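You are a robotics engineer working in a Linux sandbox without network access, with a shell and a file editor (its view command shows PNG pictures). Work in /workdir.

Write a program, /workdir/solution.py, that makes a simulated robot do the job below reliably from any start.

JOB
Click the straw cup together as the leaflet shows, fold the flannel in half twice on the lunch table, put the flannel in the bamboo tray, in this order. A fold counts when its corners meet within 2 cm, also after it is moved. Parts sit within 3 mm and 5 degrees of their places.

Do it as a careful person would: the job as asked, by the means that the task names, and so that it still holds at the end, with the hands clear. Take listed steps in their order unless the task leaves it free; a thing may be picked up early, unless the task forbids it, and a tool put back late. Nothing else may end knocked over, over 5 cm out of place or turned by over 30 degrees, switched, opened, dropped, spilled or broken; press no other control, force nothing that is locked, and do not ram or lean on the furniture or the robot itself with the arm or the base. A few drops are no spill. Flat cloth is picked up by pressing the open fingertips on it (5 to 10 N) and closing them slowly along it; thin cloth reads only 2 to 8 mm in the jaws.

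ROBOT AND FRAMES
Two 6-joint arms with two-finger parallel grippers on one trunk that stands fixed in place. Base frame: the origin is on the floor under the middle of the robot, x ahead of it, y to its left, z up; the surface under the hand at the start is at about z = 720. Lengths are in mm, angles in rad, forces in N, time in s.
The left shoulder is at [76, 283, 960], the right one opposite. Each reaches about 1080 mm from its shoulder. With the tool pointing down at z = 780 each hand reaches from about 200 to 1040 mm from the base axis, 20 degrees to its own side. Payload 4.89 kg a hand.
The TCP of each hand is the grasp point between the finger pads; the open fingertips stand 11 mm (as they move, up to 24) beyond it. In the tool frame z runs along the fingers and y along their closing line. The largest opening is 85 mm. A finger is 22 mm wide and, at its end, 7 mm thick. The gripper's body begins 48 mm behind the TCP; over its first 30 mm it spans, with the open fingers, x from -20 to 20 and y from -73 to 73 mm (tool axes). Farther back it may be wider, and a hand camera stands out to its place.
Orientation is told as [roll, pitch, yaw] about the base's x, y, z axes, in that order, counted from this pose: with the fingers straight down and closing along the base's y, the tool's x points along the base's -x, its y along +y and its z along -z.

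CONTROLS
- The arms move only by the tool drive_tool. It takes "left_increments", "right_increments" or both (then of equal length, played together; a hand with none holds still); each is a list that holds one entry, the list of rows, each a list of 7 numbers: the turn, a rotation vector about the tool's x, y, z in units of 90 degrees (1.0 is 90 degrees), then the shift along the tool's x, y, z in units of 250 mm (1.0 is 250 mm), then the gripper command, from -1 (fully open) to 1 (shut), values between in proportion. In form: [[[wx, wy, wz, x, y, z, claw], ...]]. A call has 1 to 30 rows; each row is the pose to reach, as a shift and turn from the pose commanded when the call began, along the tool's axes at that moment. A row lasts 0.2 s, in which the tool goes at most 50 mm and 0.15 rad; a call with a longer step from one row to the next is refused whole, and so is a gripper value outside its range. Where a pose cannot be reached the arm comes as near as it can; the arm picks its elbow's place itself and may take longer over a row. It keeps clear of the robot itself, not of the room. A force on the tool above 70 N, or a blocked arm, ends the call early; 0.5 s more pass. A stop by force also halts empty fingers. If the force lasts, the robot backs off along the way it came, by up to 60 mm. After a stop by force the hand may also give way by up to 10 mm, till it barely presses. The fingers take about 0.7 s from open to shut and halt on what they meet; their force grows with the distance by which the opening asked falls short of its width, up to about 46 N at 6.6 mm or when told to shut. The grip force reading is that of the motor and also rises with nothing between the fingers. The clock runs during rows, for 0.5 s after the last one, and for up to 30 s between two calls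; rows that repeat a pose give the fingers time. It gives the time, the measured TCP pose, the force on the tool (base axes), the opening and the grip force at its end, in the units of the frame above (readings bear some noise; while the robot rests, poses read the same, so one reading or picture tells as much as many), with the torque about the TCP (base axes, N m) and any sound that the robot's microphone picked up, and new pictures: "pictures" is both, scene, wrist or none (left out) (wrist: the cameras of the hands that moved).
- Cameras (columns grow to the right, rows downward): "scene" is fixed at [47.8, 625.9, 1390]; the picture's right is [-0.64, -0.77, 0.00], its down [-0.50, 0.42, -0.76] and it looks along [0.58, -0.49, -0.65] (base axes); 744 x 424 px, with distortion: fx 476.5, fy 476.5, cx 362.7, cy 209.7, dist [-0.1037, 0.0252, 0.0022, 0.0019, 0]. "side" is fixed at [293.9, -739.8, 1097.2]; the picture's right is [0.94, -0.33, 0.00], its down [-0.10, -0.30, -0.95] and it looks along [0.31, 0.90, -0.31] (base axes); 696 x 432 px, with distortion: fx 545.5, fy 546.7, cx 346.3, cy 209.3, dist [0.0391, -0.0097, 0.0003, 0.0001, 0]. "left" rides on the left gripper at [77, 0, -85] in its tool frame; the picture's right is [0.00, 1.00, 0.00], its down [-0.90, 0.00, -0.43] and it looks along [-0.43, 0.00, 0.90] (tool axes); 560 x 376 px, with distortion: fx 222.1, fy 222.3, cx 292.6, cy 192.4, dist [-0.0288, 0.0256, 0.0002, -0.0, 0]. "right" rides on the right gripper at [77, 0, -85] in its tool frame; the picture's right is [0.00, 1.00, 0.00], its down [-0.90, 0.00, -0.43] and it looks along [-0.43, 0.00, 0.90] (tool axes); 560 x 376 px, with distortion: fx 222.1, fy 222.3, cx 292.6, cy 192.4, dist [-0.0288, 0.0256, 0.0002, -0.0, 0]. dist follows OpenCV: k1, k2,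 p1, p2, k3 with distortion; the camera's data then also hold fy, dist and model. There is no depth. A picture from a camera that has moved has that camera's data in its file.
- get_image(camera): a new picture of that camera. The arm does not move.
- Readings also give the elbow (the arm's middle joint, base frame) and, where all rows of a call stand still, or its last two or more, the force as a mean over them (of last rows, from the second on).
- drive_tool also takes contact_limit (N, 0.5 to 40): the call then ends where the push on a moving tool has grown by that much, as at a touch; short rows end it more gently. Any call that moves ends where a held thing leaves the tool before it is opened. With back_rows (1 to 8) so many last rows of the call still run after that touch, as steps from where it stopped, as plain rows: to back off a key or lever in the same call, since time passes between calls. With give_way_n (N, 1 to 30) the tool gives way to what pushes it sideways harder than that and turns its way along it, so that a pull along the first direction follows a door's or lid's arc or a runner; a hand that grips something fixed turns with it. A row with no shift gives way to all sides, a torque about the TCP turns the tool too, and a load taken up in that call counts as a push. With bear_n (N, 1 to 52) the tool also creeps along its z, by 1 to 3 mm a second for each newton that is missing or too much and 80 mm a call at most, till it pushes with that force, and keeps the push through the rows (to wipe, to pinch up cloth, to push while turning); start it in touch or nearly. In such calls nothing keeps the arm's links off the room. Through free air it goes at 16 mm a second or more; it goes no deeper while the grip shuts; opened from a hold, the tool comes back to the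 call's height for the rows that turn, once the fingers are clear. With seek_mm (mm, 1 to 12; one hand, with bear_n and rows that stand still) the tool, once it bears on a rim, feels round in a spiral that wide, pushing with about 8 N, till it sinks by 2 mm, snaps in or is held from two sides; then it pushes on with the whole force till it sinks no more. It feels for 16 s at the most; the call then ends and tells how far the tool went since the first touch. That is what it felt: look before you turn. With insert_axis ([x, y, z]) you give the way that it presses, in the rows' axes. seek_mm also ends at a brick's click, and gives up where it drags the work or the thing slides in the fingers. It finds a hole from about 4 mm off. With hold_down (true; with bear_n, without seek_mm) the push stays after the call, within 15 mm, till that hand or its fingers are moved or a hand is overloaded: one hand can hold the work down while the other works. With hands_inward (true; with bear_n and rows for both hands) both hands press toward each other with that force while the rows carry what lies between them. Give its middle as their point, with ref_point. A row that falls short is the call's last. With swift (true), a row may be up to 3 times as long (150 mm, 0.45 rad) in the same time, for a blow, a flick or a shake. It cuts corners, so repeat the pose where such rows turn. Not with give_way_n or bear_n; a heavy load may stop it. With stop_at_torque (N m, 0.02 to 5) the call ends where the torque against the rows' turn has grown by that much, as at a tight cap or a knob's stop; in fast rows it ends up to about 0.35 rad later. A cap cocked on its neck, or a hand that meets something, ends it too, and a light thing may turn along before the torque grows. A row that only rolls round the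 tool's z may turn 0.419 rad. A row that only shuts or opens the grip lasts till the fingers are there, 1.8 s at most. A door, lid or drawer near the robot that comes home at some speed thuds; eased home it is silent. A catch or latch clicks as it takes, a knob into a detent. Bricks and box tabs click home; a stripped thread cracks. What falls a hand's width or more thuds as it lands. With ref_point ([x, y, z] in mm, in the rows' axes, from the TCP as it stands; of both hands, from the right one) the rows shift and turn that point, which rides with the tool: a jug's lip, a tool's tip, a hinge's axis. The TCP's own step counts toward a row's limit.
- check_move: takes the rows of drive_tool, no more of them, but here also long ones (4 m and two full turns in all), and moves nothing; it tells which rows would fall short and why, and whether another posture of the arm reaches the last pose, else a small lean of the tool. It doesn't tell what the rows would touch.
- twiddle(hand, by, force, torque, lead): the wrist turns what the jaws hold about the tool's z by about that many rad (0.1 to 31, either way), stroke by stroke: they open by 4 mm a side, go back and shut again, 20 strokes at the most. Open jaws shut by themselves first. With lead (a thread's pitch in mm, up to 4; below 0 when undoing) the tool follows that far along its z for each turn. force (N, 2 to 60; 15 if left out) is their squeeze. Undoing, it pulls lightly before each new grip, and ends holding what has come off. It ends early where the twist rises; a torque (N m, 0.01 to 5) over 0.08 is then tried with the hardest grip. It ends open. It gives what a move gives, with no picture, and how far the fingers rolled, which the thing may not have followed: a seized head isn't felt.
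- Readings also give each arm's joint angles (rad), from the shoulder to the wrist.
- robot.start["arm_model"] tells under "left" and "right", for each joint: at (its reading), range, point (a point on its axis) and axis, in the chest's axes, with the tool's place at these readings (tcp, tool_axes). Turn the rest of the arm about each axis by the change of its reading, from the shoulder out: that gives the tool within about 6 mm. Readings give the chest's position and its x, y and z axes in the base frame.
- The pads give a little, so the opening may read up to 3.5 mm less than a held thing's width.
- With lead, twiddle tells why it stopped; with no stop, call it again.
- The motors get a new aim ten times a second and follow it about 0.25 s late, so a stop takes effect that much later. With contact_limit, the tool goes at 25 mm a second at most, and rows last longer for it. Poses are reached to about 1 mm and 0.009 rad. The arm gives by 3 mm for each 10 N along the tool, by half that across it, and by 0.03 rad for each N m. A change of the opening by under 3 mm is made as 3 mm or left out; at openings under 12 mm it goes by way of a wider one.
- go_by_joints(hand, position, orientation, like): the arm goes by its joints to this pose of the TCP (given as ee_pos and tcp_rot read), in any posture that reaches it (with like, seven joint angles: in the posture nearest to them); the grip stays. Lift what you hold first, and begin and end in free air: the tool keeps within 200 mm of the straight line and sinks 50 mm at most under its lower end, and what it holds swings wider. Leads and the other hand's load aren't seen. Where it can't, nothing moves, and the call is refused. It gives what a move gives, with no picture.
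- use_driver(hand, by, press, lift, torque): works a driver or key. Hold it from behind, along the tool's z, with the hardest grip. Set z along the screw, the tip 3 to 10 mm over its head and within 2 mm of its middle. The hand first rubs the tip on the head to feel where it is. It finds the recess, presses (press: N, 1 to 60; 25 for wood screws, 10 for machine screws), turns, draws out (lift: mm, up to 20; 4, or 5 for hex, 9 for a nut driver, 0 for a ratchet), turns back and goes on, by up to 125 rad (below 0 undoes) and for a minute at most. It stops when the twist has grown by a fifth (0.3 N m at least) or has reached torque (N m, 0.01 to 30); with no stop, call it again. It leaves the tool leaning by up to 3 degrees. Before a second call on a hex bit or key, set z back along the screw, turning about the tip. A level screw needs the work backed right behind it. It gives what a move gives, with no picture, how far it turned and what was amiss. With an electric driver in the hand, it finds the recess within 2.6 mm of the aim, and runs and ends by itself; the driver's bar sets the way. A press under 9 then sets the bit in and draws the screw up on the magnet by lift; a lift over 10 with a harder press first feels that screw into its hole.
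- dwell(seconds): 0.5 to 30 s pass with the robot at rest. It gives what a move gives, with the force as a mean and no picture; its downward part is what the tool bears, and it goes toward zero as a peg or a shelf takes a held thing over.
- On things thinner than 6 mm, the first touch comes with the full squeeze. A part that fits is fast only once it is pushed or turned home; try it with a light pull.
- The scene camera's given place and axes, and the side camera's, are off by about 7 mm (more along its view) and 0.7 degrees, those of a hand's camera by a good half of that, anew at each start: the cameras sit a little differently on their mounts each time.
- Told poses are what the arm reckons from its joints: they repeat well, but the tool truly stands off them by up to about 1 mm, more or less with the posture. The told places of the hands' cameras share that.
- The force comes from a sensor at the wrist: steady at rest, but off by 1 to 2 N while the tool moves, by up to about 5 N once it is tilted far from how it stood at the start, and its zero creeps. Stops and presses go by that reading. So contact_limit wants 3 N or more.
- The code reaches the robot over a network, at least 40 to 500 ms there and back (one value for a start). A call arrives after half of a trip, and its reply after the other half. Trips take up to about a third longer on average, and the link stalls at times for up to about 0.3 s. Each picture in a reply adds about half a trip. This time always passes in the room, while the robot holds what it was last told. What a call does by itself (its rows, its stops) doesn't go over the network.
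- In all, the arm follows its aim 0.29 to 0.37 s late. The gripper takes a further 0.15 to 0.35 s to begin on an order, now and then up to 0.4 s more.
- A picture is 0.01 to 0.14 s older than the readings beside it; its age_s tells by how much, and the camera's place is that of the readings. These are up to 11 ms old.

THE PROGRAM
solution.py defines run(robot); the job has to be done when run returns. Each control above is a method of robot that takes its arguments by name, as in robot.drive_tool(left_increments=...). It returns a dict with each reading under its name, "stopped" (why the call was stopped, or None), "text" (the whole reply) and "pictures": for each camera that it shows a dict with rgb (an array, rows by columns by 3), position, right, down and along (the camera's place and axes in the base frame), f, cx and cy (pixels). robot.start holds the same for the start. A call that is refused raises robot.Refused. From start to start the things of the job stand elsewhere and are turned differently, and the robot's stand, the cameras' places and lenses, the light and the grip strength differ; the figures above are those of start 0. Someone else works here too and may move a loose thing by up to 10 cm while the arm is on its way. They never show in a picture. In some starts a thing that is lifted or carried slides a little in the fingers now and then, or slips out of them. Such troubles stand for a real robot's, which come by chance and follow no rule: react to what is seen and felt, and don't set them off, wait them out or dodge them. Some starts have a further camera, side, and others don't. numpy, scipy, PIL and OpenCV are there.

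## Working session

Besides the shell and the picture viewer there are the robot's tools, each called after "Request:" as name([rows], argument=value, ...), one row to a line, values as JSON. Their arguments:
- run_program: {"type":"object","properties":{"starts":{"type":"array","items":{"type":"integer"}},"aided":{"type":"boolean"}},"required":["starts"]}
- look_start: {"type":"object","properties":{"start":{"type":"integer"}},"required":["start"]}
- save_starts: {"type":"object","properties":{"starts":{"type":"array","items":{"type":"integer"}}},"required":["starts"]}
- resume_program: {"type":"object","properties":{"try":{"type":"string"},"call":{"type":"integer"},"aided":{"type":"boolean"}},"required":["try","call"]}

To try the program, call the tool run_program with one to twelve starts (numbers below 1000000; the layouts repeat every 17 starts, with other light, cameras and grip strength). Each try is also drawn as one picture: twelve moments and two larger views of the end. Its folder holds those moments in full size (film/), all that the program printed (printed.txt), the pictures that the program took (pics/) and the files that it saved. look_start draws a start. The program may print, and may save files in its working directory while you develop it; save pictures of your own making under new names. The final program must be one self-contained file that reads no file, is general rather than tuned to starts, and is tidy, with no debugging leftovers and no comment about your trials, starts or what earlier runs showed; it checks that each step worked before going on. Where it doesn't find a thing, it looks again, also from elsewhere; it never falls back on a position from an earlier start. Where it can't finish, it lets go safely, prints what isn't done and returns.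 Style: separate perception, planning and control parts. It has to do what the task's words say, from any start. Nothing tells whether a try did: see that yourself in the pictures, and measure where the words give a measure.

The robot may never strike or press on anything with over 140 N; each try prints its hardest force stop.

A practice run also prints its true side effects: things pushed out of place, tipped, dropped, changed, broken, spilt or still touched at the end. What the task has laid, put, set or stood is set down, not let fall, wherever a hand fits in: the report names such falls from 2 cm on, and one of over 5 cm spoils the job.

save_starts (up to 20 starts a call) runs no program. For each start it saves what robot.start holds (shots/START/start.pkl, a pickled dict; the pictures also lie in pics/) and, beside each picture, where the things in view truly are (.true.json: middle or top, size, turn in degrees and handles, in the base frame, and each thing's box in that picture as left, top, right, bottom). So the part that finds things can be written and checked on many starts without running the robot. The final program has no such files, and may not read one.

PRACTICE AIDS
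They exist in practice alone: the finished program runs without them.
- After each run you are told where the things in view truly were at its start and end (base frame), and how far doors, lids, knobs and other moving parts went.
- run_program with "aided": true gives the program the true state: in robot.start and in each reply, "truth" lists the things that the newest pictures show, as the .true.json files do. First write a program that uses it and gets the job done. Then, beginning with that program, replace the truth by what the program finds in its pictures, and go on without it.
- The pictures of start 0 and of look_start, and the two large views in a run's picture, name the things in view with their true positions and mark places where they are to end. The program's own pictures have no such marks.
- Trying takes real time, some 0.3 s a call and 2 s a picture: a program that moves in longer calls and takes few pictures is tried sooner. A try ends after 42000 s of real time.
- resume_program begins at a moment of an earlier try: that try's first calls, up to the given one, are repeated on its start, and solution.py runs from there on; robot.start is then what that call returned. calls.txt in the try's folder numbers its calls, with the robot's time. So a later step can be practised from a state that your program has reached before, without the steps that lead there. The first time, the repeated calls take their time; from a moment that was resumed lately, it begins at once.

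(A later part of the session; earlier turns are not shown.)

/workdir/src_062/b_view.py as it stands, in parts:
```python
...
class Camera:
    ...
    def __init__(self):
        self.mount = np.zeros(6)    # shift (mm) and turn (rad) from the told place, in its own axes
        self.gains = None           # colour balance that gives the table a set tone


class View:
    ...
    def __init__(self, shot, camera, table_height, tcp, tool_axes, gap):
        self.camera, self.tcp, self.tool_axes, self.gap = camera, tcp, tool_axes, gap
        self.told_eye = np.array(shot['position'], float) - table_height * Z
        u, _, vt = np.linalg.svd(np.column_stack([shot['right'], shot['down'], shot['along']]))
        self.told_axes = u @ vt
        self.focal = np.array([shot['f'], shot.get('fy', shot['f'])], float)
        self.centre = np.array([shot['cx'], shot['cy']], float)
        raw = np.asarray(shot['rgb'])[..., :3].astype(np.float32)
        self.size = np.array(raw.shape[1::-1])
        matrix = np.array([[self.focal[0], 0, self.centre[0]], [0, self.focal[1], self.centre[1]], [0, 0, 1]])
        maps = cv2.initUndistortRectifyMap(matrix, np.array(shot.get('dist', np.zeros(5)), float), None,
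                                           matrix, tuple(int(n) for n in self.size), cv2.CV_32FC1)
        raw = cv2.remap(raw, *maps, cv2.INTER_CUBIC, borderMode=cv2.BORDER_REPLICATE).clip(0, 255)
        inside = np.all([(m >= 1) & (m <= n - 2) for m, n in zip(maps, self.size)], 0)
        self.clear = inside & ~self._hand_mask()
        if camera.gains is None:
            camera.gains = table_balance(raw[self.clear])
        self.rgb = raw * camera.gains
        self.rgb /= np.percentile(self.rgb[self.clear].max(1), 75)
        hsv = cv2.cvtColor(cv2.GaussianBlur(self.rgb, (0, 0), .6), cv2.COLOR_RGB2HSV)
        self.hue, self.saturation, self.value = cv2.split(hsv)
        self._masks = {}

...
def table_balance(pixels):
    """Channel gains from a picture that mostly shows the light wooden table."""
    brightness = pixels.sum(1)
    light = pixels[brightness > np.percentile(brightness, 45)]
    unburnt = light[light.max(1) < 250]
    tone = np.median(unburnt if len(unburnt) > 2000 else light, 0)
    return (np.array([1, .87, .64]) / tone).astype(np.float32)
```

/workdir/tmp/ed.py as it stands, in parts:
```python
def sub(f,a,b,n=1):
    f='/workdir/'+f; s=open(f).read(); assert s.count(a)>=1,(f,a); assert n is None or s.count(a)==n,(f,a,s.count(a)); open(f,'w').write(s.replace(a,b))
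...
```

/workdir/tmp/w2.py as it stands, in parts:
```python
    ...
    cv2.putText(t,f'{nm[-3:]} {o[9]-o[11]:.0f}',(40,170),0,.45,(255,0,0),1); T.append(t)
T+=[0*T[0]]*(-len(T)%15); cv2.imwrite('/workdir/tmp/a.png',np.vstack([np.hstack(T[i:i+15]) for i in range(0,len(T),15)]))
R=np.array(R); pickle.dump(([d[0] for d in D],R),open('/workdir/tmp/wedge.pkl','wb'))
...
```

```bash
cd /workdir/tmp; cat > e51.py <<'EOF'
from ed import sub
sub('src/b_view.py', """        self.gains = None           # colour balance that gives the table a set tone
""", """        self.balances = []          # channel gains that give the table a set tone in its first pictures
""")
sub('src/b_view.py', """        if camera.gains is None:
            camera.gains = table_balance(raw[self.clear])
        self.rgb = raw * camera.gains
""", """        if len(camera.balances) < 5:
            camera.balances.append(table_balance(raw[self.clear]))
        self.rgb = raw * np.median(camera.balances, 0)
""")
sub('src/b_view.py', """    return (np.array([1, .87, .64]) / tone).astype(np.float32)
""", """    return (np.array([1, .87, .64]) * tone[0] / tone).astype(np.float32)
""")
EOF
python3 e51.py; cd ..; grep -n "gains" src/*.py tmp/dbg.py tmp/mock.py tmp/nocup.py; cat src/d_table.py
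```

```text
src/b_view.py:10:        self.balances = []          # channel gains that give the table a set tone in its first pictures
src/b_view.py:91:    """Channel gains from a picture that mostly shows the light wooden table."""
src/c_parts.py:22:    """The edges that a body shows in a view; outer marks those against the background."""
# ---------------------------------------------------------------------------
# Perception: table, board, tray and flannel
# ---------------------------------------------------------------------------

Rectangle = namedtuple('Rectangle', 'centre heading corners')
Tip = namedtuple('Tip', 'place inward fault')


def seen_from_above(view, image, centre, size, step, angle=0):
    """The image laid out on the level of centre (rows along angle), where it is valid, and the places."""
    rows, columns = (np.arange(-s / 2, s / 2 + step / 2, step) for s in size)
    places = centre + rows[:, None, None] * towards(angle) + columns[None, :, None] * towards(angle + 90)
    pixels = view.project(places).astype(np.float32)
    laid_out = cv2.remap(image.astype(np.float32), pixels, None, cv2.INTER_LINEAR)
    valid = cv2.remap(view.clear.astype(np.float32), pixels, None, cv2.INTER_LINEAR) > .99
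    return laid_out, valid, places


def find_table_edge(view):
    """x of the table's near edge, where the dark floor meets the light top; or None."""
    light, valid, places = seen_from_above(view, view.value, at((400, view.eye[1]), 0), (500, 700), 1)
    rows = np.flatnonzero(valid.mean(1) > .5)
    if len(rows) < 120:
        return None
    profile = np.array([np.percentile(light[r][valid[r]], 65) for r in rows])
    rise = np.convolve(profile, np.r_[np.ones(50), np.full(6, 9), np.full(6, -9), -np.ones(50)] / 104, 'valid')
    return float(places[rows[np.argmax(rise) + 56], 0, 0]) if rise.max() > .15 else None


def find_rectangle(views, sides, near, spread):
    """The rectangle with these sides whose edges show best within spread of a place; or None."""
    step, best, best_score = 2.5, None, .42
    half = np.round(np.array(sides) / 2 / step).astype(int)
    size = [2 * spread + 1.2 * max(sides)] * 2
    for angle in np.arange(0, 90 if sides[0] == sides[1] else 180, 2.5):
        strength, seen = np.zeros(2, object), 0
        for view in views:
            tone, valid, places = seen_from_above(view, np.log(view.rgb.mean(2) + .05), near, size, step, angle)
            valid = cv2.erode(valid.astype(np.float32), np.ones((5, 5)))
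            slopes = [np.abs(cv2.Sobel(tone, cv2.CV_32F, k, 1 - k)) / 8 for k in (0, 1)]
            for k in (0, 1):
                strength[k] = strength[k] + np.clip((slopes[k] - slopes[1 - k]) / .05, 0, 1) * valid
            seen = seen + valid
        scores = []
        for k in (0, 1):
            box = (int(1.7 * half[1 - k]) | 1, 3)[::1 - 2 * k]
            line = cv2.blur(strength[k], box) / np.maximum(cv2.blur(seen, box), .35)
            scores += [np.roll(line, s * half[k], k) for s in (1, -1)]
        score = np.sqrt(np.clip(scores, 0, 1)).mean(0) ** 2 * (np.linalg.norm(places - near, axis=-1) < spread)
        if score.max() > best_score:
            centre = places.reshape(-1, 3)[np.argmax(score)]
            corners = [centre + a * sides[0] / 2 * towards(angle) + b * sides[1] / 2 * towards(angle + 90)
                       for a, b in ((1, 1), (-1, 1), (-1, -1), (1, -1))]
            best, best_score = Rectangle(centre, float(angle), np.array(corners)), score.max()
    return best


def strays(places, outline):
    """How far each of the places lies off a closed outline."""
    polygon = outline[:, :2].astype(np.float32)
    return np.abs([cv2.pointPolygonTest(polygon, (float(x), float(y)), True) for x, y, _ in places])


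class Patch:
    """The flannel's outline as seen from above."""

    def __init__(self, border, whole):
        self.border, self.whole = border, whole
        flat = border[:, :2].astype(np.float32)
        moments = cv2.moments(flat)
        self.area = moments['m00']
        self.centre = np.array([moments['m10'] / self.area, moments['m01'] / self.area, 0])
        _, self.extents, angle = cv2.minAreaRect(flat)
        self.heading = wrap(angle, 90)

    def corners(self):
        """Near left, near right, far right and far left corner, from lines through its four sides."""
        tips = [self.border[np.argmax(self.border @ towards(self.heading + a))] for a in (135, -135, -45, 45)]
        lines = []
        for a, b in zip(tips, np.roll(tips, -1, 0)):
            length, way = distance(a, b), unit(b - a)
            along, off = (self.border - a) @ way, (self.border - a) @ np.cross(Z, way)
            on_side = (along > .08 * length) & (along < .92 * length) & (np.abs(off) < 35)
            if on_side.sum() < 10:
                return np.array(tips)
            dx, dy, x, y = cv2.fitLine(self.border[on_side, :2].astype(np.float32), cv2.DIST_L1, 0, .01, .01).ravel()
            lines.append((dy, -dx, dx * y - dy * x))
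        crossings = np.cross(np.roll(lines, 1, 0), lines)
        return crossings / (crossings[:, 2:] + 1e-12) * [1, 1, 0]

    def outermost(self, outward, depth):
        """The tip of the outline in a direction; sideways it is the middle of all within a depth of that."""
        reach = self.border @ outward
        middle = self.border[reach > reach.max() - depth].mean(0)
        return middle + (reach.max() - middle @ outward) * outward

    def corner_tips(self):
        """The same four corners, each from the outline next to it alone; that holds for bent sides too."""
        ways = [towards(self.heading + a) for a in (135, -135, -45, 45)]
        return np.array([self.outermost(way, 2) + ROUNDING * way for way in ways])

    def sides(self):
        """Lengths of the near, right, far and left side."""
        corners = self.corners()
        return np.linalg.norm(np.roll(corners, -1, 0) - corners, axis=1)

    def raggedness(self):
        """How far the outline strays from its four straight sides."""
        corners = self.corners()
        return max(strays(self.border[::4], corners).max(), strays(corners, self.border).max())

    def moved_onto(self, part, spin):
        """This outline, turned by about spin and shifted so that it runs through the places of a part of it."""
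        def moved(pose):
            return (self.border - self.centre) @ turn(Z, pose[2]).T + at(pose, 0)

        fit = minimize(lambda pose: strays(part[::3], moved(pose)).sum(), at(part.mean(0), spin), method='Powell')
        return Patch(moved(fit.x), True)

    def is_neat(self, folds):
        """Tells whether it is the outline of the whole cloth, folded in half so many times."""
        share, sides = self.area / CLOTH_SIDE ** 2, self.sides()
        if folds == 0:
            return share > .92 and np.abs(sides - CLOTH_SIDE).max() < 25 and self.raggedness() < 22
        if folds == 1:
            return share < .6 and np.all(np.abs(sides - CLOTH_SIDE * np.array([1.02, .49] * 2)) < [32, 19] * 2)
        return .2 < share < .34 and max(self.extents) < .66 * CLOTH_SIDE

    def tips(self, arm_length=40):
        """Pointed places of the outline; a true corner has little fault: straight arms, nearly square."""
        count = len(self.border)
        k = int(arm_length * count / np.linalg.norm(np.diff(self.border, axis=0), axis=1).sum())
        before, after = (unit(np.roll(self.border, shift, 0) - self.border) for shift in (k, -k))
        inward = unit(before + after)
        opening = np.degrees(np.arccos((before * after).sum(1).clip(-1, 1)))
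        polygon, found = self.border[:, :2].astype(np.float32), []
        for i in np.argsort(opening)[:(opening < 135).sum()]:
            probe = self.border[i] + 8 * inward[i]
            if (cv2.pointPolygonTest(polygon, (float(probe[0]), float(probe[1])), False) > 0
                    and all(distance(self.border[i], t.place) > 45 for t in found)):
                bend = sum(np.std((self.border[(i + sign * np.arange(k)) % count] - self.border[i])
                                  @ np.cross(Z, way[i])) for sign, way in ((-1, before), (1, after)))
                found.append(Tip(self.border[i], inward[i], 8 * bend + max(0, abs(opening[i] - 82) - 15)))
        return found

    def hem_length(self, a, b):
        """The shorter way round the outline's hull between two places."""
        hull = cv2.convexHull(self.border[:, :2].astype(np.float32))[:, 0]
        walked = np.r_[0, np.cumsum(np.linalg.norm(np.roll(hull, -1, 0) - hull, axis=1))]
        start, end = (walked[np.argmin(np.linalg.norm(hull - p[:2], axis=1))] for p in (a, b))
        return abs(wrap(end - start, walked[-1]))

    def corner_pairs(self, side):
        """Pairs of tips, those first that may be the two ends of one hem and lie toward a side."""
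        def doubt(pair):
            surplus = self.hem_length(pair[0].place, pair[1].place) - CLOTH_SIDE
            return max(2 * surplus, -.25 * surplus) + sum(t.fault - .1 * t.place @ side for t in pair)

        return sorted((pair for pair in combinations(self.tips(), 2)
                       if distance(pair[0].place, pair[1].place) > 90), key=doubt)


def find_flannel(view, table_edge, level=3.0):
    """The largest patch in the flannel's colour on the table; or None."""
    smooth = cv2.GaussianBlur(view.rgb, (0, 0), .7)
    yellow = (1 - smooth[..., 2] / np.maximum(smooth[..., 1], .02)) * ((view.hue > 15) & (view.hue < 68))
    laid_out, valid, places = seen_from_above(view, yellow * (view.value > .25),
                                              at((table_edge + BRINK + 230, view.eye[1]), level), (460, 1100), 1)
    core = cv2.erode(((laid_out > .44) & valid).astype(np.uint8), np.ones((15, 15))) > 0
    if core.sum() < 2500:
        return None
    threshold = (np.median(laid_out[core]) + np.median(laid_out[valid & (laid_out < .4) & (laid_out > .05)])) / 2
    mask = cv2.morphologyEx(((laid_out > threshold) & valid).astype(np.uint8), cv2.MORPH_OPEN,
                            cv2.getStructuringElement(cv2.MORPH_ELLIPSE, (7, 7)))
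    borders = cv2.findContours(mask, cv2.RETR_EXTERNAL, cv2.CHAIN_APPROX_NONE)[0]
    columns, rows = max(borders, key=cv2.contourArea)[:, 0].T
    at_limit = cv2.erode(valid.astype(np.uint8), np.ones((7, 7)))[rows, columns] == 0
    return Patch(places[rows, columns] * [1, 1, 0], whole=at_limit.sum() < 10)


def bare_width(view, strip):
    """How far the lower layer shows at the right end of the flannel folded once; it lies in the upper one's shade."""
    leftward = towards(strip.heading + 90)
    along, across, _ = ((strip.border - strip.corner_tips()[1]) @ turn(Z, strip.heading) - BARE_LINE * X).T
    side = (np.abs(along) < 25) & (across < 40)
    places = strip.border[side, None] + np.outer(np.arange(1, 56), leftward) + 5 * Z
    light = np.log(view.sample(cv2.GaussianBlur(view.rgb[..., :2].sum(2), (0, 0), .5), view.project(places)) + .02)
    rise = np.minimum(light[:, 4:] - light[:, :-4], .12)

    def step_on(line):
        columns = np.round(line[0] - 3 + line[1] * along[side]).astype(int)
        return (rise[np.arange(len(rise)), columns.clip(0, 50)] * (columns >= 0)).sum()

    return max(product(np.arange(3, 46, .5), np.arange(-.6, .1, .04)), key=step_on)[0]
```

```bash
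cd /workdir; cat src/g_control.py; ls runs/064_start631/pics | grep png | tr '\n' ' '
```

```text
# ---------------------------------------------------------------------------
# Control
# ---------------------------------------------------------------------------

class Arm:
    """One arm: its readings, the pose last commanded, and its simple moves."""

    def __init__(self, rig, side):
        self.rig, self.side, self.camera = rig, side, Camera()
        self.base = at(rig.robot.start['arm_model'][side]['point'][0], 0)
        self.aim = Way(self.tcp, self.tool_axes, WIDE_OPEN)

    def reading(self, name):
        return np.array(self.rig.readings[f'{self.side}_{name}'], float)

    @property
    def tcp(self):
        return self.reading('ee_pos') - self.rig.table_height * Z

    @property
    def tool_axes(self):
        return Rotation.from_euler('xyz', self.reading('tcp_rot')).as_matrix() @ pointing_down(0)

    @property
    def gap(self):
        return float(self.reading('finger_gap'))

    @property
    def force(self):
        return self.reading('contact_force')

    @property
    def laden(self):
        return self.gap > 1.5 and self.reading('grip_force') > 4

    @property
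    def yaw(self):
        return attitude(self.aim.axes, heading(self.aim.place - self.base))[1]

    def take_pose_as_aim(self):
        self.aim = Way(self.tcp, self.tool_axes, self.aim.opening)

    def row(self, way):
        turning = Rotation.from_matrix(self.aim.axes.T @ way.axes).as_rotvec() / (np.pi / 2)
        shift = (way.place - self.aim.place) @ self.aim.axes / 250
        return [float(v) for v in (*turning, *shift, np.clip(1 - 2 * way.opening / WIDE_OPEN, -1, 1))]

    def between(self, start, end, count):
        """Poses from one to another, turning the way that the wrist's last joint allows."""
        (lean, yaw), (last_lean, last_yaw) = (attitude(w.axes, heading(w.place - self.base)) for w in (start, end))
        return [Way(start.place + t * (end.place - start.place),
                    Rotation.from_rotvec(lean + t * (last_lean - lean)).as_matrix()
                    @ pointing_down(yaw + t * (last_yaw - yaw)), end.opening)
                for t in np.arange(1, count + 1) / count]

    def rows_needed(self, start, end, step):
        axes = [start.axes] + [way.axes for way in self.between(start, end, 6)]
        turning = 6 * max(Rotation.from_matrix(a.T @ b).magnitude() for a, b in zip(axes, axes[1:]))
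        return max(1, int(np.ceil(max(np.linalg.norm(end.place - start.place) / step, turning / .135))))

    def can_reach(self, *ways):
        rows, start = [], self.aim
        for way in ways:
            way = way._replace(opening=self.aim.opening)
            rows += [self.row(w) for w in self.between(start, way, 4)]
            start = way
        return 'short' not in self.rig.robot.check_move(**{f'{self.side}_increments': [rows]})['text']

    def go(self, *ways, **options):
        return self.rig.drive({self: ways}, **options)

    def look(self, *ways, **options):
        """Move, come to rest and take a picture."""
        self.go(*(ways or [Way()]), hold=2, pictures='wrist', **options)
        return View(self.rig.pictures[self.side], self.camera, self.rig.table_height,
                    self.tcp, self.tool_axes, self.gap)

    def risen(self, level):
        return within_reach(self.aim._replace(place=at(self.aim.place, max(level, self.aim.place[2]))), self.base)

    def over_to(self, way, level=TRAVEL_LEVEL):
        """The ways that rise to a level, cross, and come down to a pose, or as near to it as the arm reaches."""
        level = max(level, min(self.aim.place[2], way.place[2]))
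        above = way._replace(place=at(way.place, max(level, way.place[2])))
        return [self.risen(level), within_reach(above, self.base), within_reach(way, self.base)]

    def shift(self, by, **options):
        return self.go(Way(self.aim.place + by), **options)

    def touch(self, place, force, step=4):
        """Move toward a place; tells whether something was met on the way."""
        return self.go(Way(place), step=step, contact_limit=force)

    def centre(self, point, target):
        """Bring a point of the tool frame exactly above a target."""
        for _ in range(3):
            error = (target - self.tcp - self.tool_axes @ point) * [1, 1, 0]
            if np.linalg.norm(error) < .25:
                break
            self.shift(error, hold=1)

    def press(self, force, resting, until):
        """Push down, by steps, till the force has grown this much or a condition holds; then ease off."""
        start = self.tcp[2]
        for share in (.5, .8, 1, 1, 1):
            missing = share * force - (self.force[2] - resting)
            if until() or start - self.tcp[2] > 9 or (share == 1 and missing < 2):
                break
            self.shift(-GIVE * abs(self.aim.axes[2, 2]).clip(.5) * max(missing, 2) * Z, step=3, hold=1)
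        for _ in range(3):
            if self.force[2] - resting > 4:
                self.shift(GIVE * (self.force[2] - resting) * Z)

    def tap_for_hole(self, rim, depth):
        """Set a long part down at ever more places around, where dragging its tip would only swing it.

        rim is the hand's level when the tip meets the rim. It ends where the tip goes past that, by depth at most.
        """
        middle = self.aim.place
        around = [radius * towards(angle) for radius, step in ((1.8, 60), (3.6, 30)) for angle in range(0, 360, step)]
        for offset in [0 * X] + around:
            self.go(Way(at(self.aim.place, rim + 4)), Way(at(middle + offset, rim + 4)), hold=1)
            if not self.touch(at(middle + offset, rim - depth), 3.5, step=1.5) or self.tcp[2] < rim - 9:
                return

    def feel_for_hole(self):
        self.go(Way(), hold=2, bear_n=12, seek_mm=4, insert_axis=[float(v) for v in -Z @ self.aim.axes])
        self.shift(Z * GIVE * max(self.force[2], 0))
        self.take_pose_as_aim()

    def let_go(self):
        """Set down whatever the fingers hold, open them and rise."""
        if self.aim.opening == WIDE_OPEN and self.tcp[2] > TRAVEL_LEVEL:
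            return
        self.take_pose_as_aim()
        if self.laden:
            self.go(Way(at(self.aim.place, 28)), step=4, contact_limit=5, lenient=True)
        self.go(Way(opening=min(self.gap + 24, WIDE_OPEN)), hold=2, lenient=True)
        self.go(self.risen(TRAVEL_LEVEL), step=25, lenient=True)


class Rig:
    """The robot: plays ways as rows, for one arm or both together."""

    def __init__(self, robot):
        self.robot, self.readings, self.pictures = robot, robot.start, {}
        self.table_height, self.clicks = TABLE_HEIGHT, 0
        self.left, self.right = Arm(self, 'left'), Arm(self, 'right')

    def set_table_level(self, z):
        self.table_height += z
        for arm in (self.left, self.right):
            arm.aim = arm.aim._replace(place=arm.aim.place - z * Z)

    def drive(self, paths, step=45, hold=0, pictures=None, lenient=False, **options):
        """Tells whether the move was stopped; a stop that the options do not ask for is a Trouble."""
        poses = {arm: [arm.aim] for arm in paths}
        for ways in zip(*paths.values()):
            ends = {arm: Way(*(old if new is None else new for old, new in zip(poses[arm][-1], way)))
                    for arm, way in zip(paths, ways)}
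            count = max(arm.rows_needed(poses[arm][-1], ends[arm], step) for arm in paths)
            for arm in paths:
                poses[arm] += arm.between(poses[arm][-1], ends[arm], count)
        poses = {arm: rows[1:] + rows[-1:] * hold for arm, rows in poses.items()}
        while any(poses.values()):
            count = min(self._rows_for_a_call(arm, rows) for arm, rows in poses.items())
            wanted = {'pictures': pictures} if pictures and all(len(rows) == count for rows in poses.values()) else {}
            stopped = self._play({arm: rows[:count] for arm, rows in poses.items()}, lenient, **options, **wanted)
            loosened = re.search(r'row (\d+).*left the tool', str(stopped))
            if loosened:        # whether the hold is lost is told by the opening, after the move
                return self.drive({arm: rows[max(int(loosened[1]) - 1, 0):] for arm, rows in poses.items()},
                                  step, 0, pictures, lenient, **options)
            if stopped and not (options or lenient):
                raise Trouble(f'a move was stopped: {stopped}')
            if stopped:
                return True
            poses = {arm: rows[count:] for arm, rows in poses.items()}
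        return False

    @staticmethod
    def _rows_for_a_call(arm, rows):
        turned = [Rotation.from_matrix(arm.aim.axes.T @ way.axes).magnitude() for way in rows[:30]]
        return next((i for i, angle in enumerate(turned) if angle > 2.9), len(turned))

    def _play(self, poses, lenient, **options):
        rows = {f'{arm.side}_increments': [[arm.row(way) for way in ways]] for arm, ways in poses.items()}
        try:
            reply = self.robot.drive_tool(**rows, **options)
        except self.robot.Refused as refusal:
            raise Trouble(f'a move was refused: {refusal}') from refusal
        self.readings, self.pictures = reply, reply.get('pictures', {})
        self.clicks += any(sound in str(reply.get('heard', '')) for sound in ('snap', 'click'))
        for arm, ways in poses.items():
            arm.aim = ways[-1]
        short = [arm for arm in poses if f'{arm.side} hand out of reach' in reply['text']]
        for arm in poses:
            adrift = np.linalg.norm(arm.force) < 2.5 and np.linalg.norm(arm.tcp - arm.aim.place) > 2
            if reply['stopped'] or short or adrift:
                arm.take_pose_as_aim()
        if short and not lenient:
            raise Trouble(f'the {short[0].side} hand does not reach')
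        return reply['stopped'] or bool(short)


def persist(rig, step, tries, recover=None):
    """Run a step till it ends without a Trouble; after one, the hands let go and recover prepares the next go."""
    for attempt in range(tries):
        try:
            if attempt and recover:
                recover()
            return step()
        except Trouble:
            for arm in (rig.left, rig.right):
                arm.let_go()
            if attempt == tries - 1:
                raise


000_left.png 000_right.png 000_scene.png 000_side.png 002_right.png 003_right.png 008_right.png 010_right.png 011_right.png 013_right.png 015_right.png 016_right.png 021_right.png 029_right.png 030_right.png 031_right.png 033_right.png 034_right.png 036_right.png 040_right.png 043_right.png 063_right.png 065_right.png 066_right.png 070_right.png 072_right.png 089_right.png 090_right.png 091_right.png 095_right.png 097_right.png 108_right.png 109_right.png 110_right.png 114_right.png 116_right.png 119_right.png 139_right.png 140_right.png 141_right.png 145_right.png 147_right.png 175_right.png 176_right.png 177_right.png 181_right.png 183_right.png 190_right.png 196_right.png 198_right.png 199_right.png 211_right.png 213_right.png 214_right.png 215_right.png 216_right.png 217_right.png 220_right.png 223_right.png 239_right.png 241_left.png 247_left.png 248_left.png 273_right.png 291_right.png 305_right.png 309_right.png 311_left.png 322_left.png 323_left.png 
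```

```bash
cd /workdir; cat > tmp/mo.py <<'EOF'
import sys,cv2,numpy as np,glob
# mo.py run cols scale names...
d=glob.glob(f'/workdir/runs/{sys.argv[1]}*')[0]; cols=int(sys.argv[2]); s=float(sys.argv[3]); ims=[]
for n in sys.argv[4:]:
    im=cv2.resize(cv2.imread(glob.glob(f'{d}/pics/{n}*.png')[0]),None,fx=s,fy=s,interpolation=cv2.INTER_AREA if s<1 else cv2.INTER_CUBIC)
    cv2.putText(im,n,(4,18),0,.6,(255,0,0),2); ims.append(im)
while len(ims)%cols: ims.append(0*ims[0])
cv2.imwrite('/tmp/a.png',np.vstack([np.hstack(ims[i:i+cols]) for i in range(0,len(ims),cols)]))
EOF
python3 tmp/mo.py 064_start631 4 .8 175 177 181 183 190 196 198 199 211 213 214 215 216 217 220 223; sed -n 175,240p runs/064_start631/calls.txt | tr '\n' ';' | sed 's/ s drive_tool//g'
```

```text
175 502.6;176 507.1;177 512.1;178 514.6;179 517.1;180 520.0;181 523.1;182 524.8;183 527.1;184 532.8;185 535.2;186 538.6;187 540.4;188 558.8;189 560.1;190 561.7;191 563.6;192 565.6;193 566.8;194 568.1;195 569.4;196 571.5;197 573.4;198 575.2;199 577.7;200 579.8;201 582.7;202 587.1;203 591.2;204 594.6;205 596.2;206 599.1;207 601.5;208 604.9;209 608.4;210 609.9;211 612.4;212 613.9;213 615.5;214 623.0;215 627.9;216 629.4;217 632.3;218 633.8;219 636.3;220 637.9;221 639.6;222 647.1;223 652.0;224 653.5;225 657.0;226 660.0;227 666.9;228 670.2;229 673.4;230 676.4;231 679.7;232 681.2;233 683.7;234 685.4;235 687.2;236 688.7;237 691.1;238 692.8;239 694.6;240 717.3;
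```

View /tmp/a.png

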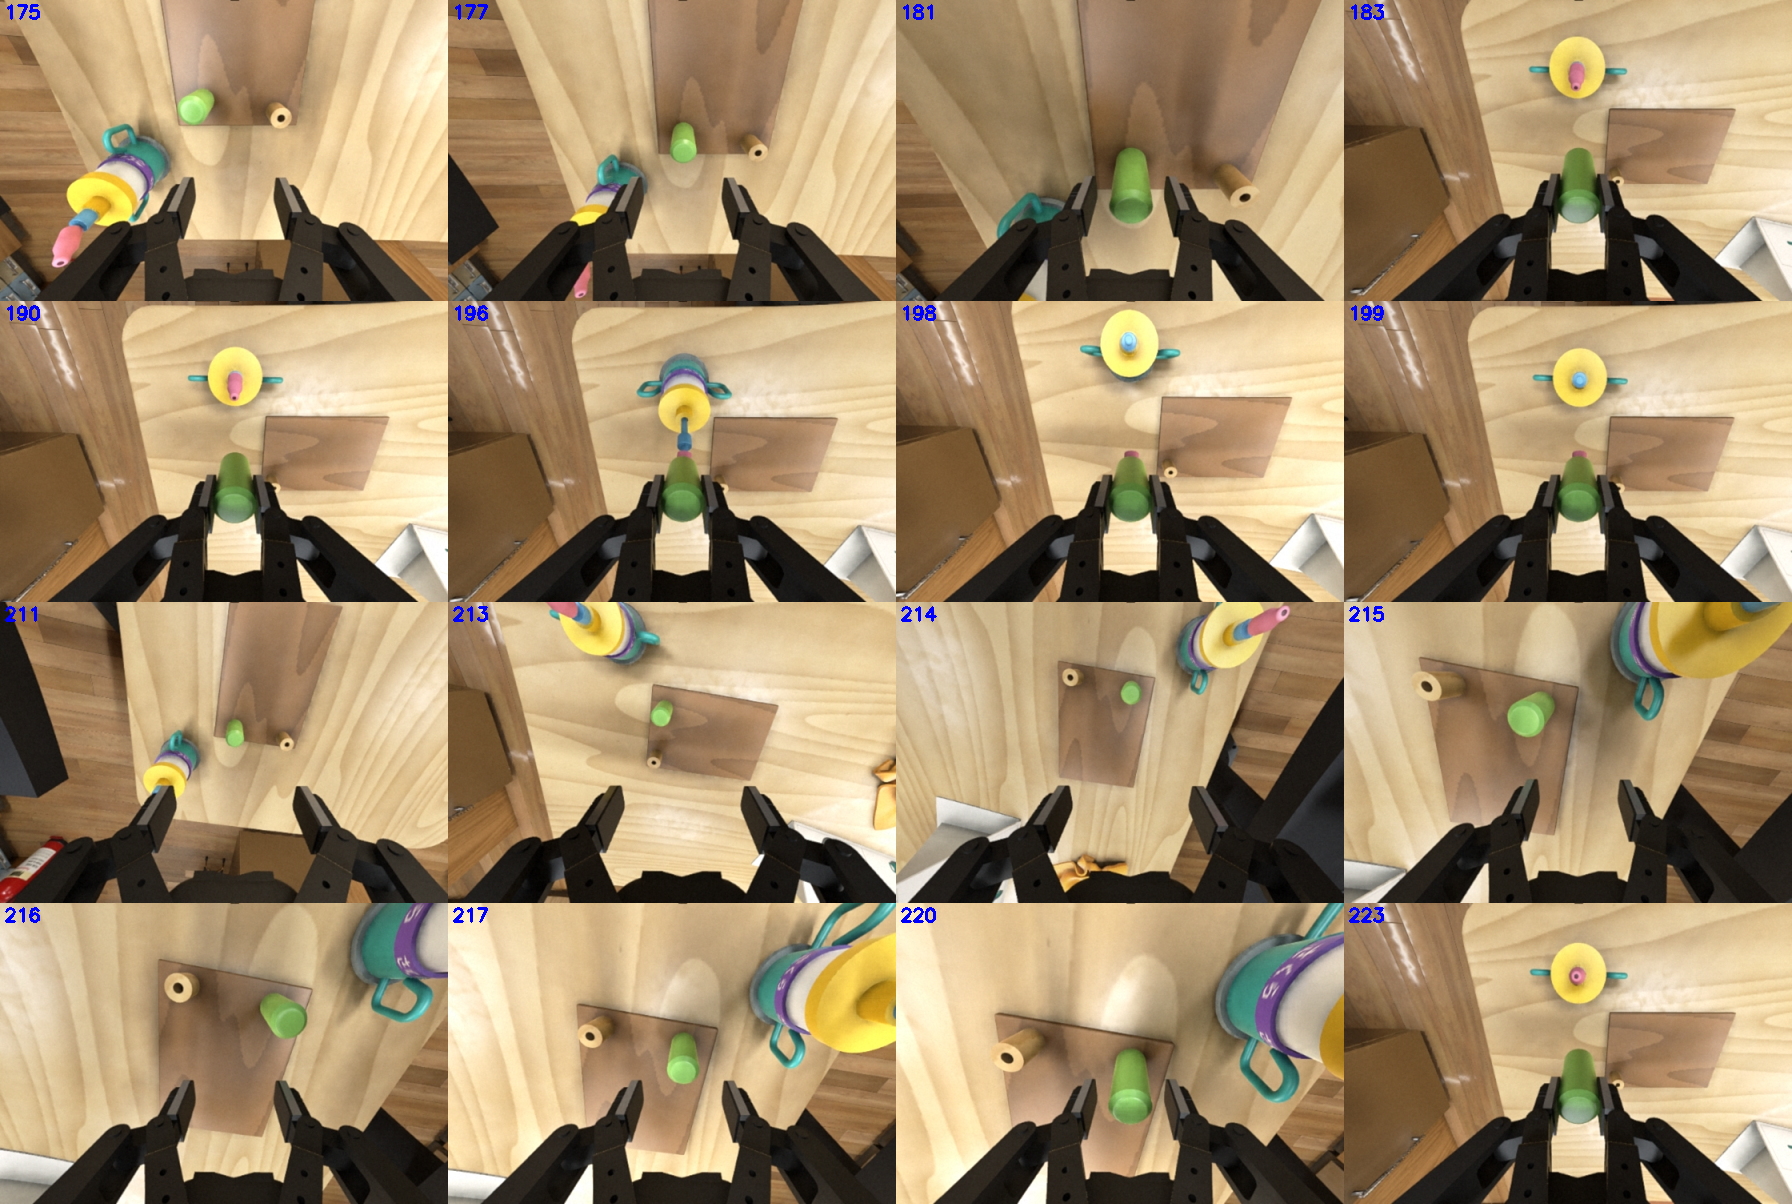

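```bash
cd /workdir; python3 tmp/mo.py 064_start631 3 1 116 119 139 140 141 145 147 175 176; sed -n 114,176p runs/064_start631/calls.txt | tr '\n' ';' | sed 's/ s drive_tool//g'; cat tmp/dbg.py; cat tmp/cuponly.py
```

```text
114 321.1;115 322.8;116 325.1;117 329.3;118 331.6;119 333.3;120 334.9;121 336.4;122 337.9;123 340.0;124 341.5;125 343.4;126 345.2;127 347.1;128 348.4;129 349.7;130 351.8;131 353.6;132 357.9;133 360.6;134 362.4;135 364.3;136 366.0;137 367.5;138 368.8;139 370.0;140 371.4;141 372.7;142 375.6;143 378.1;144 380.6;145 383.8;146 388.5;147 390.1;148 392.4;149 397.8;150 400.3;151 402.2;152 419.9;153 421.3;154 422.8;155 425.3;156 427.6;157 429.6;158 439.0;159 440.3;160 441.8;161 444.2;162 446.9;163 449.4;164 451.9;165 455.2;166 472.9;167 474.2;168 475.6;169 479.7;170 486.9;171 491.2;172 493.5;173 495.7;174 498.0;175 502.6;176 507.1;

# ======== debugging tail ========
import time as _time, builtins as _b, traceback as _tb
np.set_printoptions(precision=1, suppress=True, linewidth=250)
_T = {}; _T0 = _time.time(); _RIG = []
_TN = dict(holder='holder', liner='liner', band='band', lid='lid', straw='blue', mouthpiece='mouth', cover='green')
def log(*a):
    with open('log.txt', 'a') as f: _b.print(*a, file=f)
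def _truth(n):
    return next((t for k, t in _T.items() if n in k), None)
def _l(v, d=1): return np.round(np.asarray(v, float), d).tolist()
def _fmt(x):
    if isinstance(x, Kind): return x.name
    if isinstance(x, Body):
        t = _truth(_TN[x.kind.name]); s = f'{x.kind.name} mid {_l(x.middle)} ax {_l(x.axis, 3)}'
        if t and np.linalg.norm(x.foot) > 250:
            s += f" ERR {_l(x.point(36 if x.kind is HOLDER else x.kind.height / 2) - np.array(t['centre']) + 720 * Z)} tilt {x.tilt:.0f}/{t['tilt']}"
        return s
    if isinstance(x, Way): return f'Way({_l(x.place)} yaw {attitude(x.axes, 0)[1]:.0f} lean {angle_between(-Z, x.axes[:, 2]):.0f})'
    if isinstance(x, Patch): return f'Patch(whole {x.whole} area {x.area / 292 ** 2:.3f} c {_l(x.centre[:2], 0)} hd {x.heading:.1f} sides {_l(x.sides(), 0)} rag {x.raggedness():.0f} corners {_l(x.corners()[:, :2], 0)} tips {_l([x.outermost(towards(x.heading + a), 6)[:2] for a in (135, -135, -45, 45)])})'
    if isinstance(x, Rectangle): return f'Rect({_l(x.centre)} {x.heading})'
    if isinstance(x, Tip): return f'Tip({_l(x.place[:2], 0)} {heading(x.inward):.0f} f{x.fault:.0f})'
    if isinstance(x, (tuple, list)): return '(' + ', '.join(_fmt(y) for y in x) + ')'
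    if isinstance(x, np.ndarray): return str(_l(x))
    if isinstance(x, float): return f'{x:.2f}'
    if isinstance(x, Arm): return x.side
    if isinstance(x, (int, bool, str, type(None), np.bool_)): return str(x)
    return '.'
def _cloth(tag):
    t = _truth('flannel')
    if t:
        C = np.array(t['own_corners']); log(f'   CLOTH {tag}', _l(C - 720 * Z, 0), 'open', t['lies_open'], 'top', t['top_z'] - 720, 'c', t['centre'][:2], 'max', round(max(distance(a, b) for a in C for b in C)))
def _trace(owner, name, after=None):
    f = owner[name] if isinstance(owner, dict) else getattr(owner, name)
    def g(*a, **k):
        if not isinstance(owner, dict): log(f'>> {name}', *(_fmt(x) for x in a[1:]))
        try: r = f(*a, **k)
        except Trouble as e:
            log(f'!! {name}: {e}'); raise
        if r is not None or isinstance(owner, dict): log(f'<< {name}', _fmt(a[0]) if isinstance(owner, dict) else '', _fmt(r))
        if after: after(a, r)
        return r
    if isinstance(owner, dict): owner[name] = g
    else: setattr(owner, name, g)
_play = Rig._play
def _play2(s, poses, lenient, **o):
    r = _play(s, poses, lenient, **o); R = s.readings
    for t in R.get('truth', []): _T[t['name']] = t
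    extra = ' | '.join(l for l in R['text'].split('\n') if not any(k in l.split(':')[0] for k in ('time_s', 'ee_pos', 'tcp_rot', 'contact_force', 'mean force', 'ft_torque', 'finger_gap', 'grip_force', 'joint angles', 'elbow', 'joints allow', 'chest', 'stops so far', 'stopped')))
    for a, w in poses.items():
        log(f"   {R['time_s']} {a.side[0]} n{len(w)} {_l(w[-1].place)} > {_l(a.tcp)} y{a.yaw:.0f} l{angle_between(-Z, a.tool_axes[:, 2]):.0f} F{_l(a.force)} g{a.gap}/{R[a.side + '_grip_force']}", *o.values(), str(r or '')[:75], extra)
    return r
Rig._play = _play2
def _parts(a, r):
    for n, k in _TN.items():
        t = _truth(k)
        if t: log('   TRUE', n, _l(np.array(t['centre']) - 720 * Z, 0), t['yaw'], t['tilt'], _l(np.array(t['foot_top_z']) - 720, 0))
def _one(a, r):
    k = a[1].kind if isinstance(a[1], Body) else a[1]; arm = a[0].arm
    if isinstance(r, Body): log('   HELD', _fmt(r.carried(arm.tcp, arm.tool_axes)))
    else: log('   SEEN', _fmt(a[0].scene.bodies[k]))
def _surveyed(a, r):
    s = a[0].scene; t = _truth('lunch'); log('   EDGE', s.edge, t and s.edge - t['top'][0], 'board', _fmt(s.board), _truth('board') and _truth('board')['centre'], 'mount', _l(a[0].arm.camera.mount * [1, 1, 1, 57, 57, 57], 2), 'table', a[0].rig.table_height)
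    for b in s.bodies.values(): log('   SEEN', _fmt(b))
_ag = agreement
def _ag2(b, views, lowest=None):
    import sys
    r = _ag(b, views, lowest)
    if sys._getframe(1).f_code.co_name in ('sight_cup', 'is_still_there'): log(f'   AGREE {r:.2f}', _fmt(b))
    return r
agreement = _ag2
for _n in ('search', 'search_seated', 'find_flannel', 'find_rectangle', 'bare_width'): _trace(globals(), _n)
_trace(Lookout, 'survey', _surveyed); _trace(Lookout, 'take_stock', _surveyed); _trace(CupJob, 'bring_over_cup', _one); _trace(CupJob, 'assemble', _parts); _trace(Lookout, 'sight_cup', _one); _trace(CupJob, 'aim_straw', _one)
for _n in ('look_closely', 'search_widely'): _trace(Lookout, _n)
for _n in ('reach_for', 'move_holder', 'pick_up', 'lower_into_cup', 'press_from_above', 'add', 'take_back', 'lay_aside'): _trace(CupJob, _n)
for _n in ('let_go', 'feel_for_hole', 'tap_for_hole', 'press'): _trace(Arm, _n)
_trace(FlannelJob, 'observe', lambda a, r: _cloth('seen'))
for _n in ('corners_to_lift', 'lay_out', 'keep_to_the_strip', 'lies_neatly', 'slide', 'carry_to_tray', 'fold_once', 'fold_again', 'stroke_out', 'put_in_tray', 'feel_heights', 'pinch'): _trace(FlannelJob, _n)
_trace(FlannelJob, 'find_tray', lambda a, r: log('   TRUE tray', _truth('bamboo') and (_truth('bamboo')['centre'], _truth('bamboo')['yaw'] % 90)))
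_run = run
def run(robot):
    for t in robot.start.get('truth', []): _T[t['name']] = t
    try: _MAIN(robot)
    except Exception: log(_tb.format_exc()); raise
    finally: log('REAL', round(_time.time() - _T0))
_MAIN = _run
FlannelJob.fold = lambda s: None
FlannelJob.put_in_tray = lambda s: None
```

View /tmp/a.png

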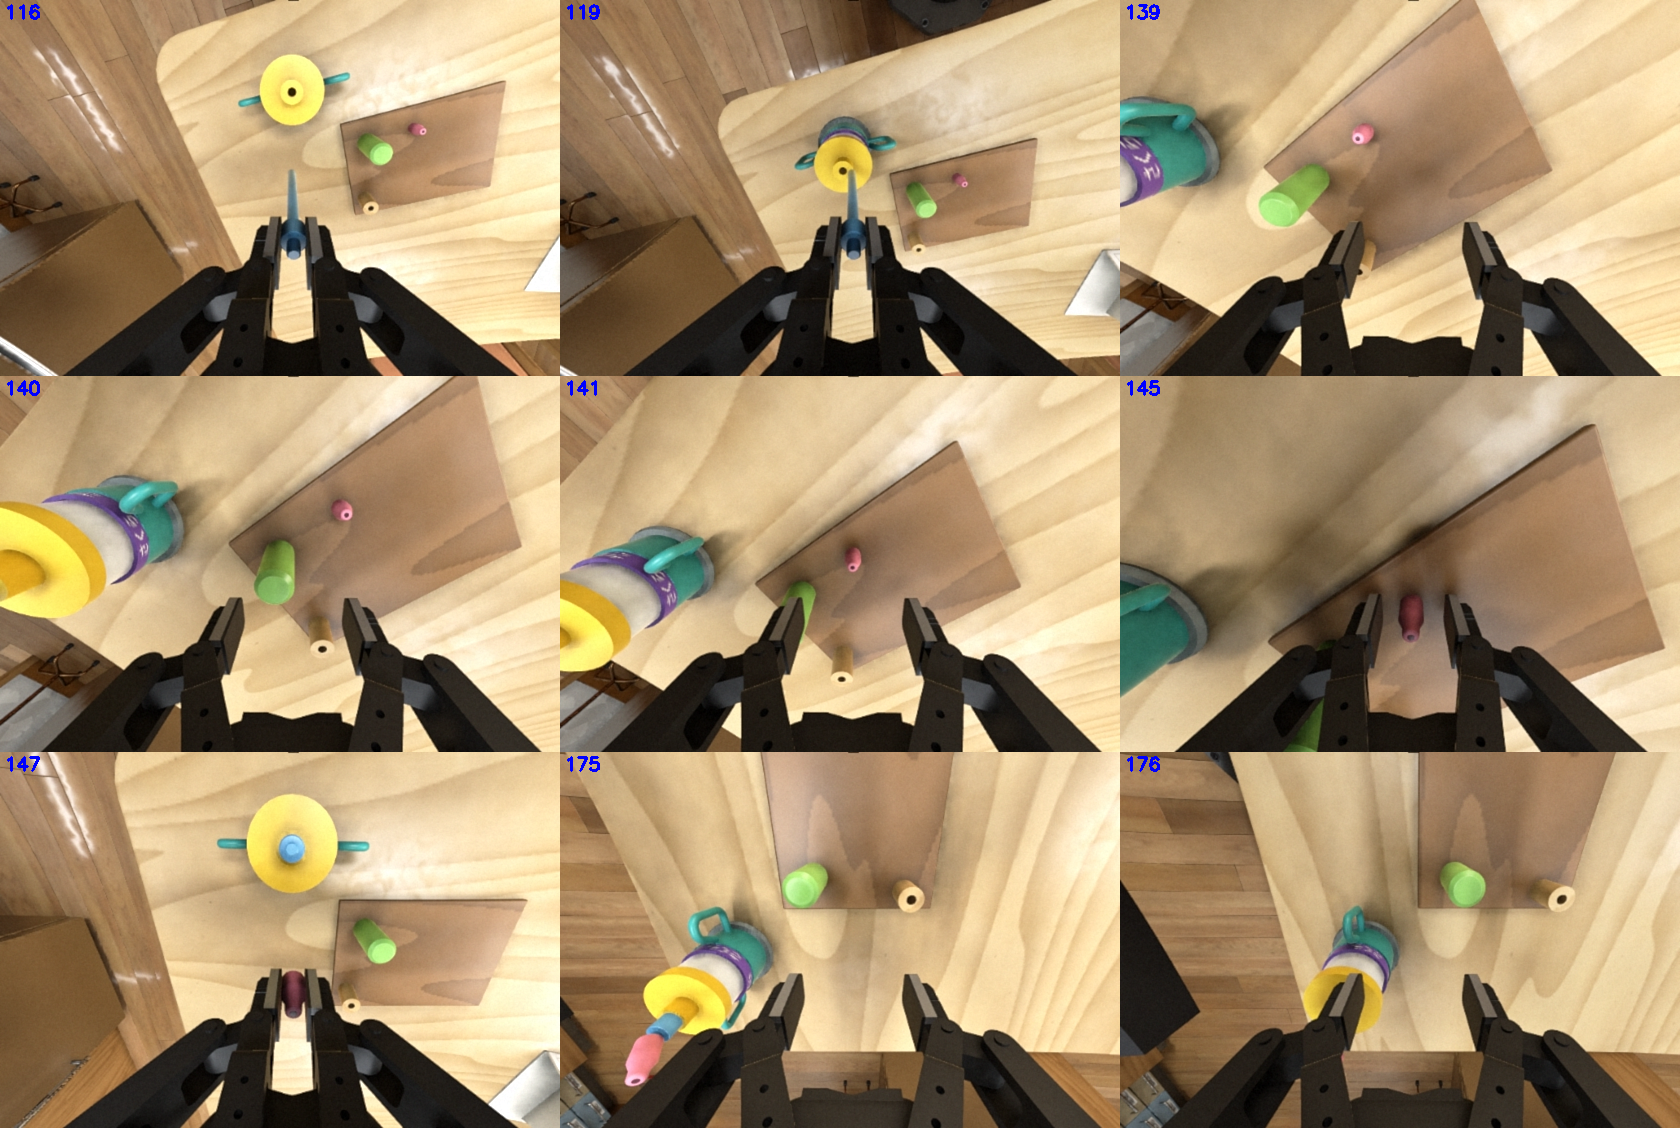

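```bash
cd /workdir; cat runs/064_start631/pics/147_right.json; echo; awk '{printf "%s:%.1f%s ", $1, $2-p, ($4=="drive_tool"?"":"("$4")"); p=$2}' runs/064_start631/calls.txt; echo; for s in 624 625 627 628 629 630 632 633 634 635; do echo $s; ls runs/064_start$s/pics | grep png | grep -v '^000' | sed 's/_right.png//; s/_left.png/L/' | tr '\n' ' '; echo; done; cat runs/064_start631/printed.txt
```

```text
{"position": [399.6, -466.1, 990.7], "right": [0.0039, 1.0, 0.0031], "down": [0.9074, -0.0049, 0.4202], "along": [0.4202, 0.0012, -0.9074], "f": 222.1, "cx": 292.6, "cy": 192.4, "fy": 222.3, "dist": [-0.0288, 0.0256, 0.0002, -0.0, 0], "model": "radial", "age_s": 0.04}
1:1.9 2:2.3 3:3.0 4:7.5 5:2.8 6:4.3 7:4.5 8:4.6 9:18.7 10:2.5 11:2.6 12:2.5 13:2.8 14:1.7 15:2.4 16:7.1 17:2.5 18:2.3 19:1.9 20:2.3 21:2.5 22:2.5 23:4.0 24:2.6 25:2.6 26:2.7 27:3.1 28:1.6 29:3.1 30:4.3 31:2.5 32:2.6 33:1.5 34:1.7 35:1.5 36:1.9 37:4.6 38:1.3 39:1.4 40:1.7 41:1.7 42:1.4 43:1.3 44:1.9 45:1.7 46:3.7 47:2.5 48:2.5 49:2.4 50:7.1 51:1.7 52:3.0 53:4.5 54:2.5 55:1.6 56:1.5 57:1.5 58:1.4 59:4.4 60:1.5 61:1.8 62:1.4 63:1.5 64:1.4 65:2.1 66:1.7 67:3.8 68:2.5 69:2.5 70:2.6 71:2.9 72:1.7 73:2.3 74:4.3 75:2.5 76:1.7 77:1.8 78:18.3 79:1.3 80:1.6 81:1.8 82:1.8 83:3.3 84:2.5 85:2.5 86:3.3 87:2.9 88:1.7 89:2.6 90:3.9 91:2.4 92:1.7 93:2.1 94:1.4 95:1.6 96:1.4 97:1.7 98:2.2 99:1.7 100:5.2 101:5.4 102:1.7 103:1.5 104:1.5 105:1.5 106:1.3 107:1.3 108:2.1 109:1.7 110:3.4 111:2.5 112:2.5 113:3.1 114:4.5 115:1.7 116:2.3 117:4.2 118:2.3 119:1.7 120:1.6 121:1.5 122:1.5 123:2.1 124:1.5 125:1.9 126:1.8 127:1.9 128:1.3 129:1.3 130:2.1 131:1.8 132:4.3 133:2.7 134:1.8 135:1.9 136:1.7 137:1.5 138:1.3 139:1.2 140:1.4 141:1.3 142:2.9 143:2.5 144:2.5 145:3.2 146:4.7 147:1.6 148:2.3 149:5.4 150:2.5 151:1.9 152:17.7 153:1.4 154:1.5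 155:2.5 156:2.3 157:2.0 158:9.4 159:1.3 160:1.5 161:2.4 162:2.7 163:2.5 164:2.5 165:3.3 166:17.7 167:1.3 168:1.4 169:4.1 170:7.2 171:4.3 172:2.3 173:2.2 174:2.3 175:4.6 176:4.5 177:5.0 178:2.5 179:2.5 180:2.9 181:3.1 182:1.7 183:2.3 184:5.7 185:2.4 186:3.4 187:1.8 188:18.4 189:1.3 190:1.6 191:1.9 192:2.0 193:1.2 194:1.3 195:1.3 196:2.1 197:1.9 198:1.8 199:2.5 200:2.1 201:2.9 202:4.4 203:4.1 204:3.4 205:1.6 206:2.9 207:2.4 208:3.4 209:3.5 210:1.5 211:2.5 212:1.5 213:1.6 214:7.5 215:4.9 216:1.5 217:2.9 218:1.5 219:2.5 220:1.6 221:1.7 222:7.5 223:4.9 224:1.5 225:3.5 226:3.0 227:6.9 228:3.3 229:3.2 230:3.0 231:3.3 232:1.5 233:2.5 234:1.7 235:1.8 236:1.5 237:2.4 238:1.7 239:1.8 240:22.7 241:1.5 242:1.5 243:5.1 244:5.9 245:5.4 246:5.5 247:4.3 248:3.9 249:1.6 250:2.5 251:1.4 252:1.8 253:7.2 254:5.6 255:1.7 256:4.2 257:7.4 258:2.5 259:4.6 260:2.5 261:6.2 262:1.6 263:3.3 264:4.0 265:2.5 266:0.9(check_move) 267:4.1 268:3.3 269:18.6 270:2.8 271:7.2 272:4.7 273:4.9 274:3.5 275:3.0 
624
002 003 008 010 011 013 015 016 020 029 030 031 033 034 036 040 042 062 064 065 069 071 072 074 075 077 078 082 084 101 103 104 107 110 125 127 128 131 133 136 156 157 158 162 164 165 178 179 181 184 186 198 200L 206L 207L 233 239 256 271 275 277L 288L 289L 
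625
002 003 008 010 011 013 015 016 020 027 029 030 031 033 034 038 041 062 064 065 069 071 090 091 093 096 099 110 112 113 116 119 121 138 139 141 144 146 162 163 164 168 170 189 191L 197L 198L 224 242 257 261 264L 274L 275L 
627
002 003 008 010 011 013 015 016 020 028 030 031 033 035 036 040 048 050 051 052 054 055 059 061 081 083 084 088 090 107 109 110 113 116 117 120 121 123 124 125 126 130 132 148 149 150 153 156 158 173 175 176 179 181 195 197 198 201 203 219 221L 227L 228L 254 271 286 290 292L 302L 304L 
628
002 003 008 010 011 013 015 016 020 028 030 031 032 034 035 039 042 058 060 061 065 067 084 085 087 090 093 109 110 111 115 117 120 138 139 140 144 146 157 158 159 163 165 177 179L 185L 186L 212 230 239 254 259 261L 271L 272L 
629
002 003 008 010 011 013 015 016 020 029 030 031 033 034 036 040 042 058 059 060 065 067 087 088 090 093 096 107 109 110 113 116 118 138 139 140 144 146 158 169 186 187 188 189 190 192 195 197 210 211 212 216 218 229 247 249L 255L 256L 281 286 304 318 323 325L 335L 336L 
630
002 003 008 010 011 013 015 016 020 027 029 030 031 033 034 038 041 059 060 062 066 068 069 071 072 074 075 079 081 101 102 103 107 109 125 126 127 131 133 136 156 157 158 161 164 177 178 179 183 185 196 212 214L 220L 221L 246 264 279 283 285L 296L 297L 
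632
002 003 008 010 011 013 015 016 017 019 020 022 024 025 029 037 039 040 042 044 045 049 055 056 058 059 060 062 065 068 084 086 087 091 093 107 108 109 113 115 116 119 121 122 123 125 126 129 131 147 148 149 152 155 157 176 177 179 182 184 196 207 209 210 213 215 226 241 243L 248L 250L 275 280 298 306 321 325 327L 337L 338L 
633
002 003 008 010 011 013 015 016 020 029 030 031 033 034 036 040 042 062 064 065 069 071 091 092 094 097 100 113 115 116 119 122 124 147 148 149 150 154 158 166 167 168 172 174 191 193L 199L 200L 226 231 249 264 269 271L 281L 282L 
634
002 003 008 010 011 013 015 016 020 027 029 030 031 033 034 038 041 062 063 064 070 071 073 074 076 077 081 083 101 102 103 107 109 125 126 127 131 133 136 156 157 158 161 164 179 180 181 185 187 195 206 222 224L 230L 231L 256 274 283 297 302 304L 314L 315L 
635
002 003 008 010 011 013 015 016 020 027 029 030 031 033 034 038 041 061 062 064 068 070 092 093 094 098 100 115 116 117 121 123 125 147 148 149 150 154 158 173 187 204 205 206 207 208 209 213 219 224 225 226 227 228 229 233 238 251 264 281 282 284 285 286 287 290 295 309 323 340 341 342 343 345 346 349 354 366 377 388 389 390 393 395 405 407L 412L 413L 437 443 460 461 475 479 481L 491L 492L 
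```

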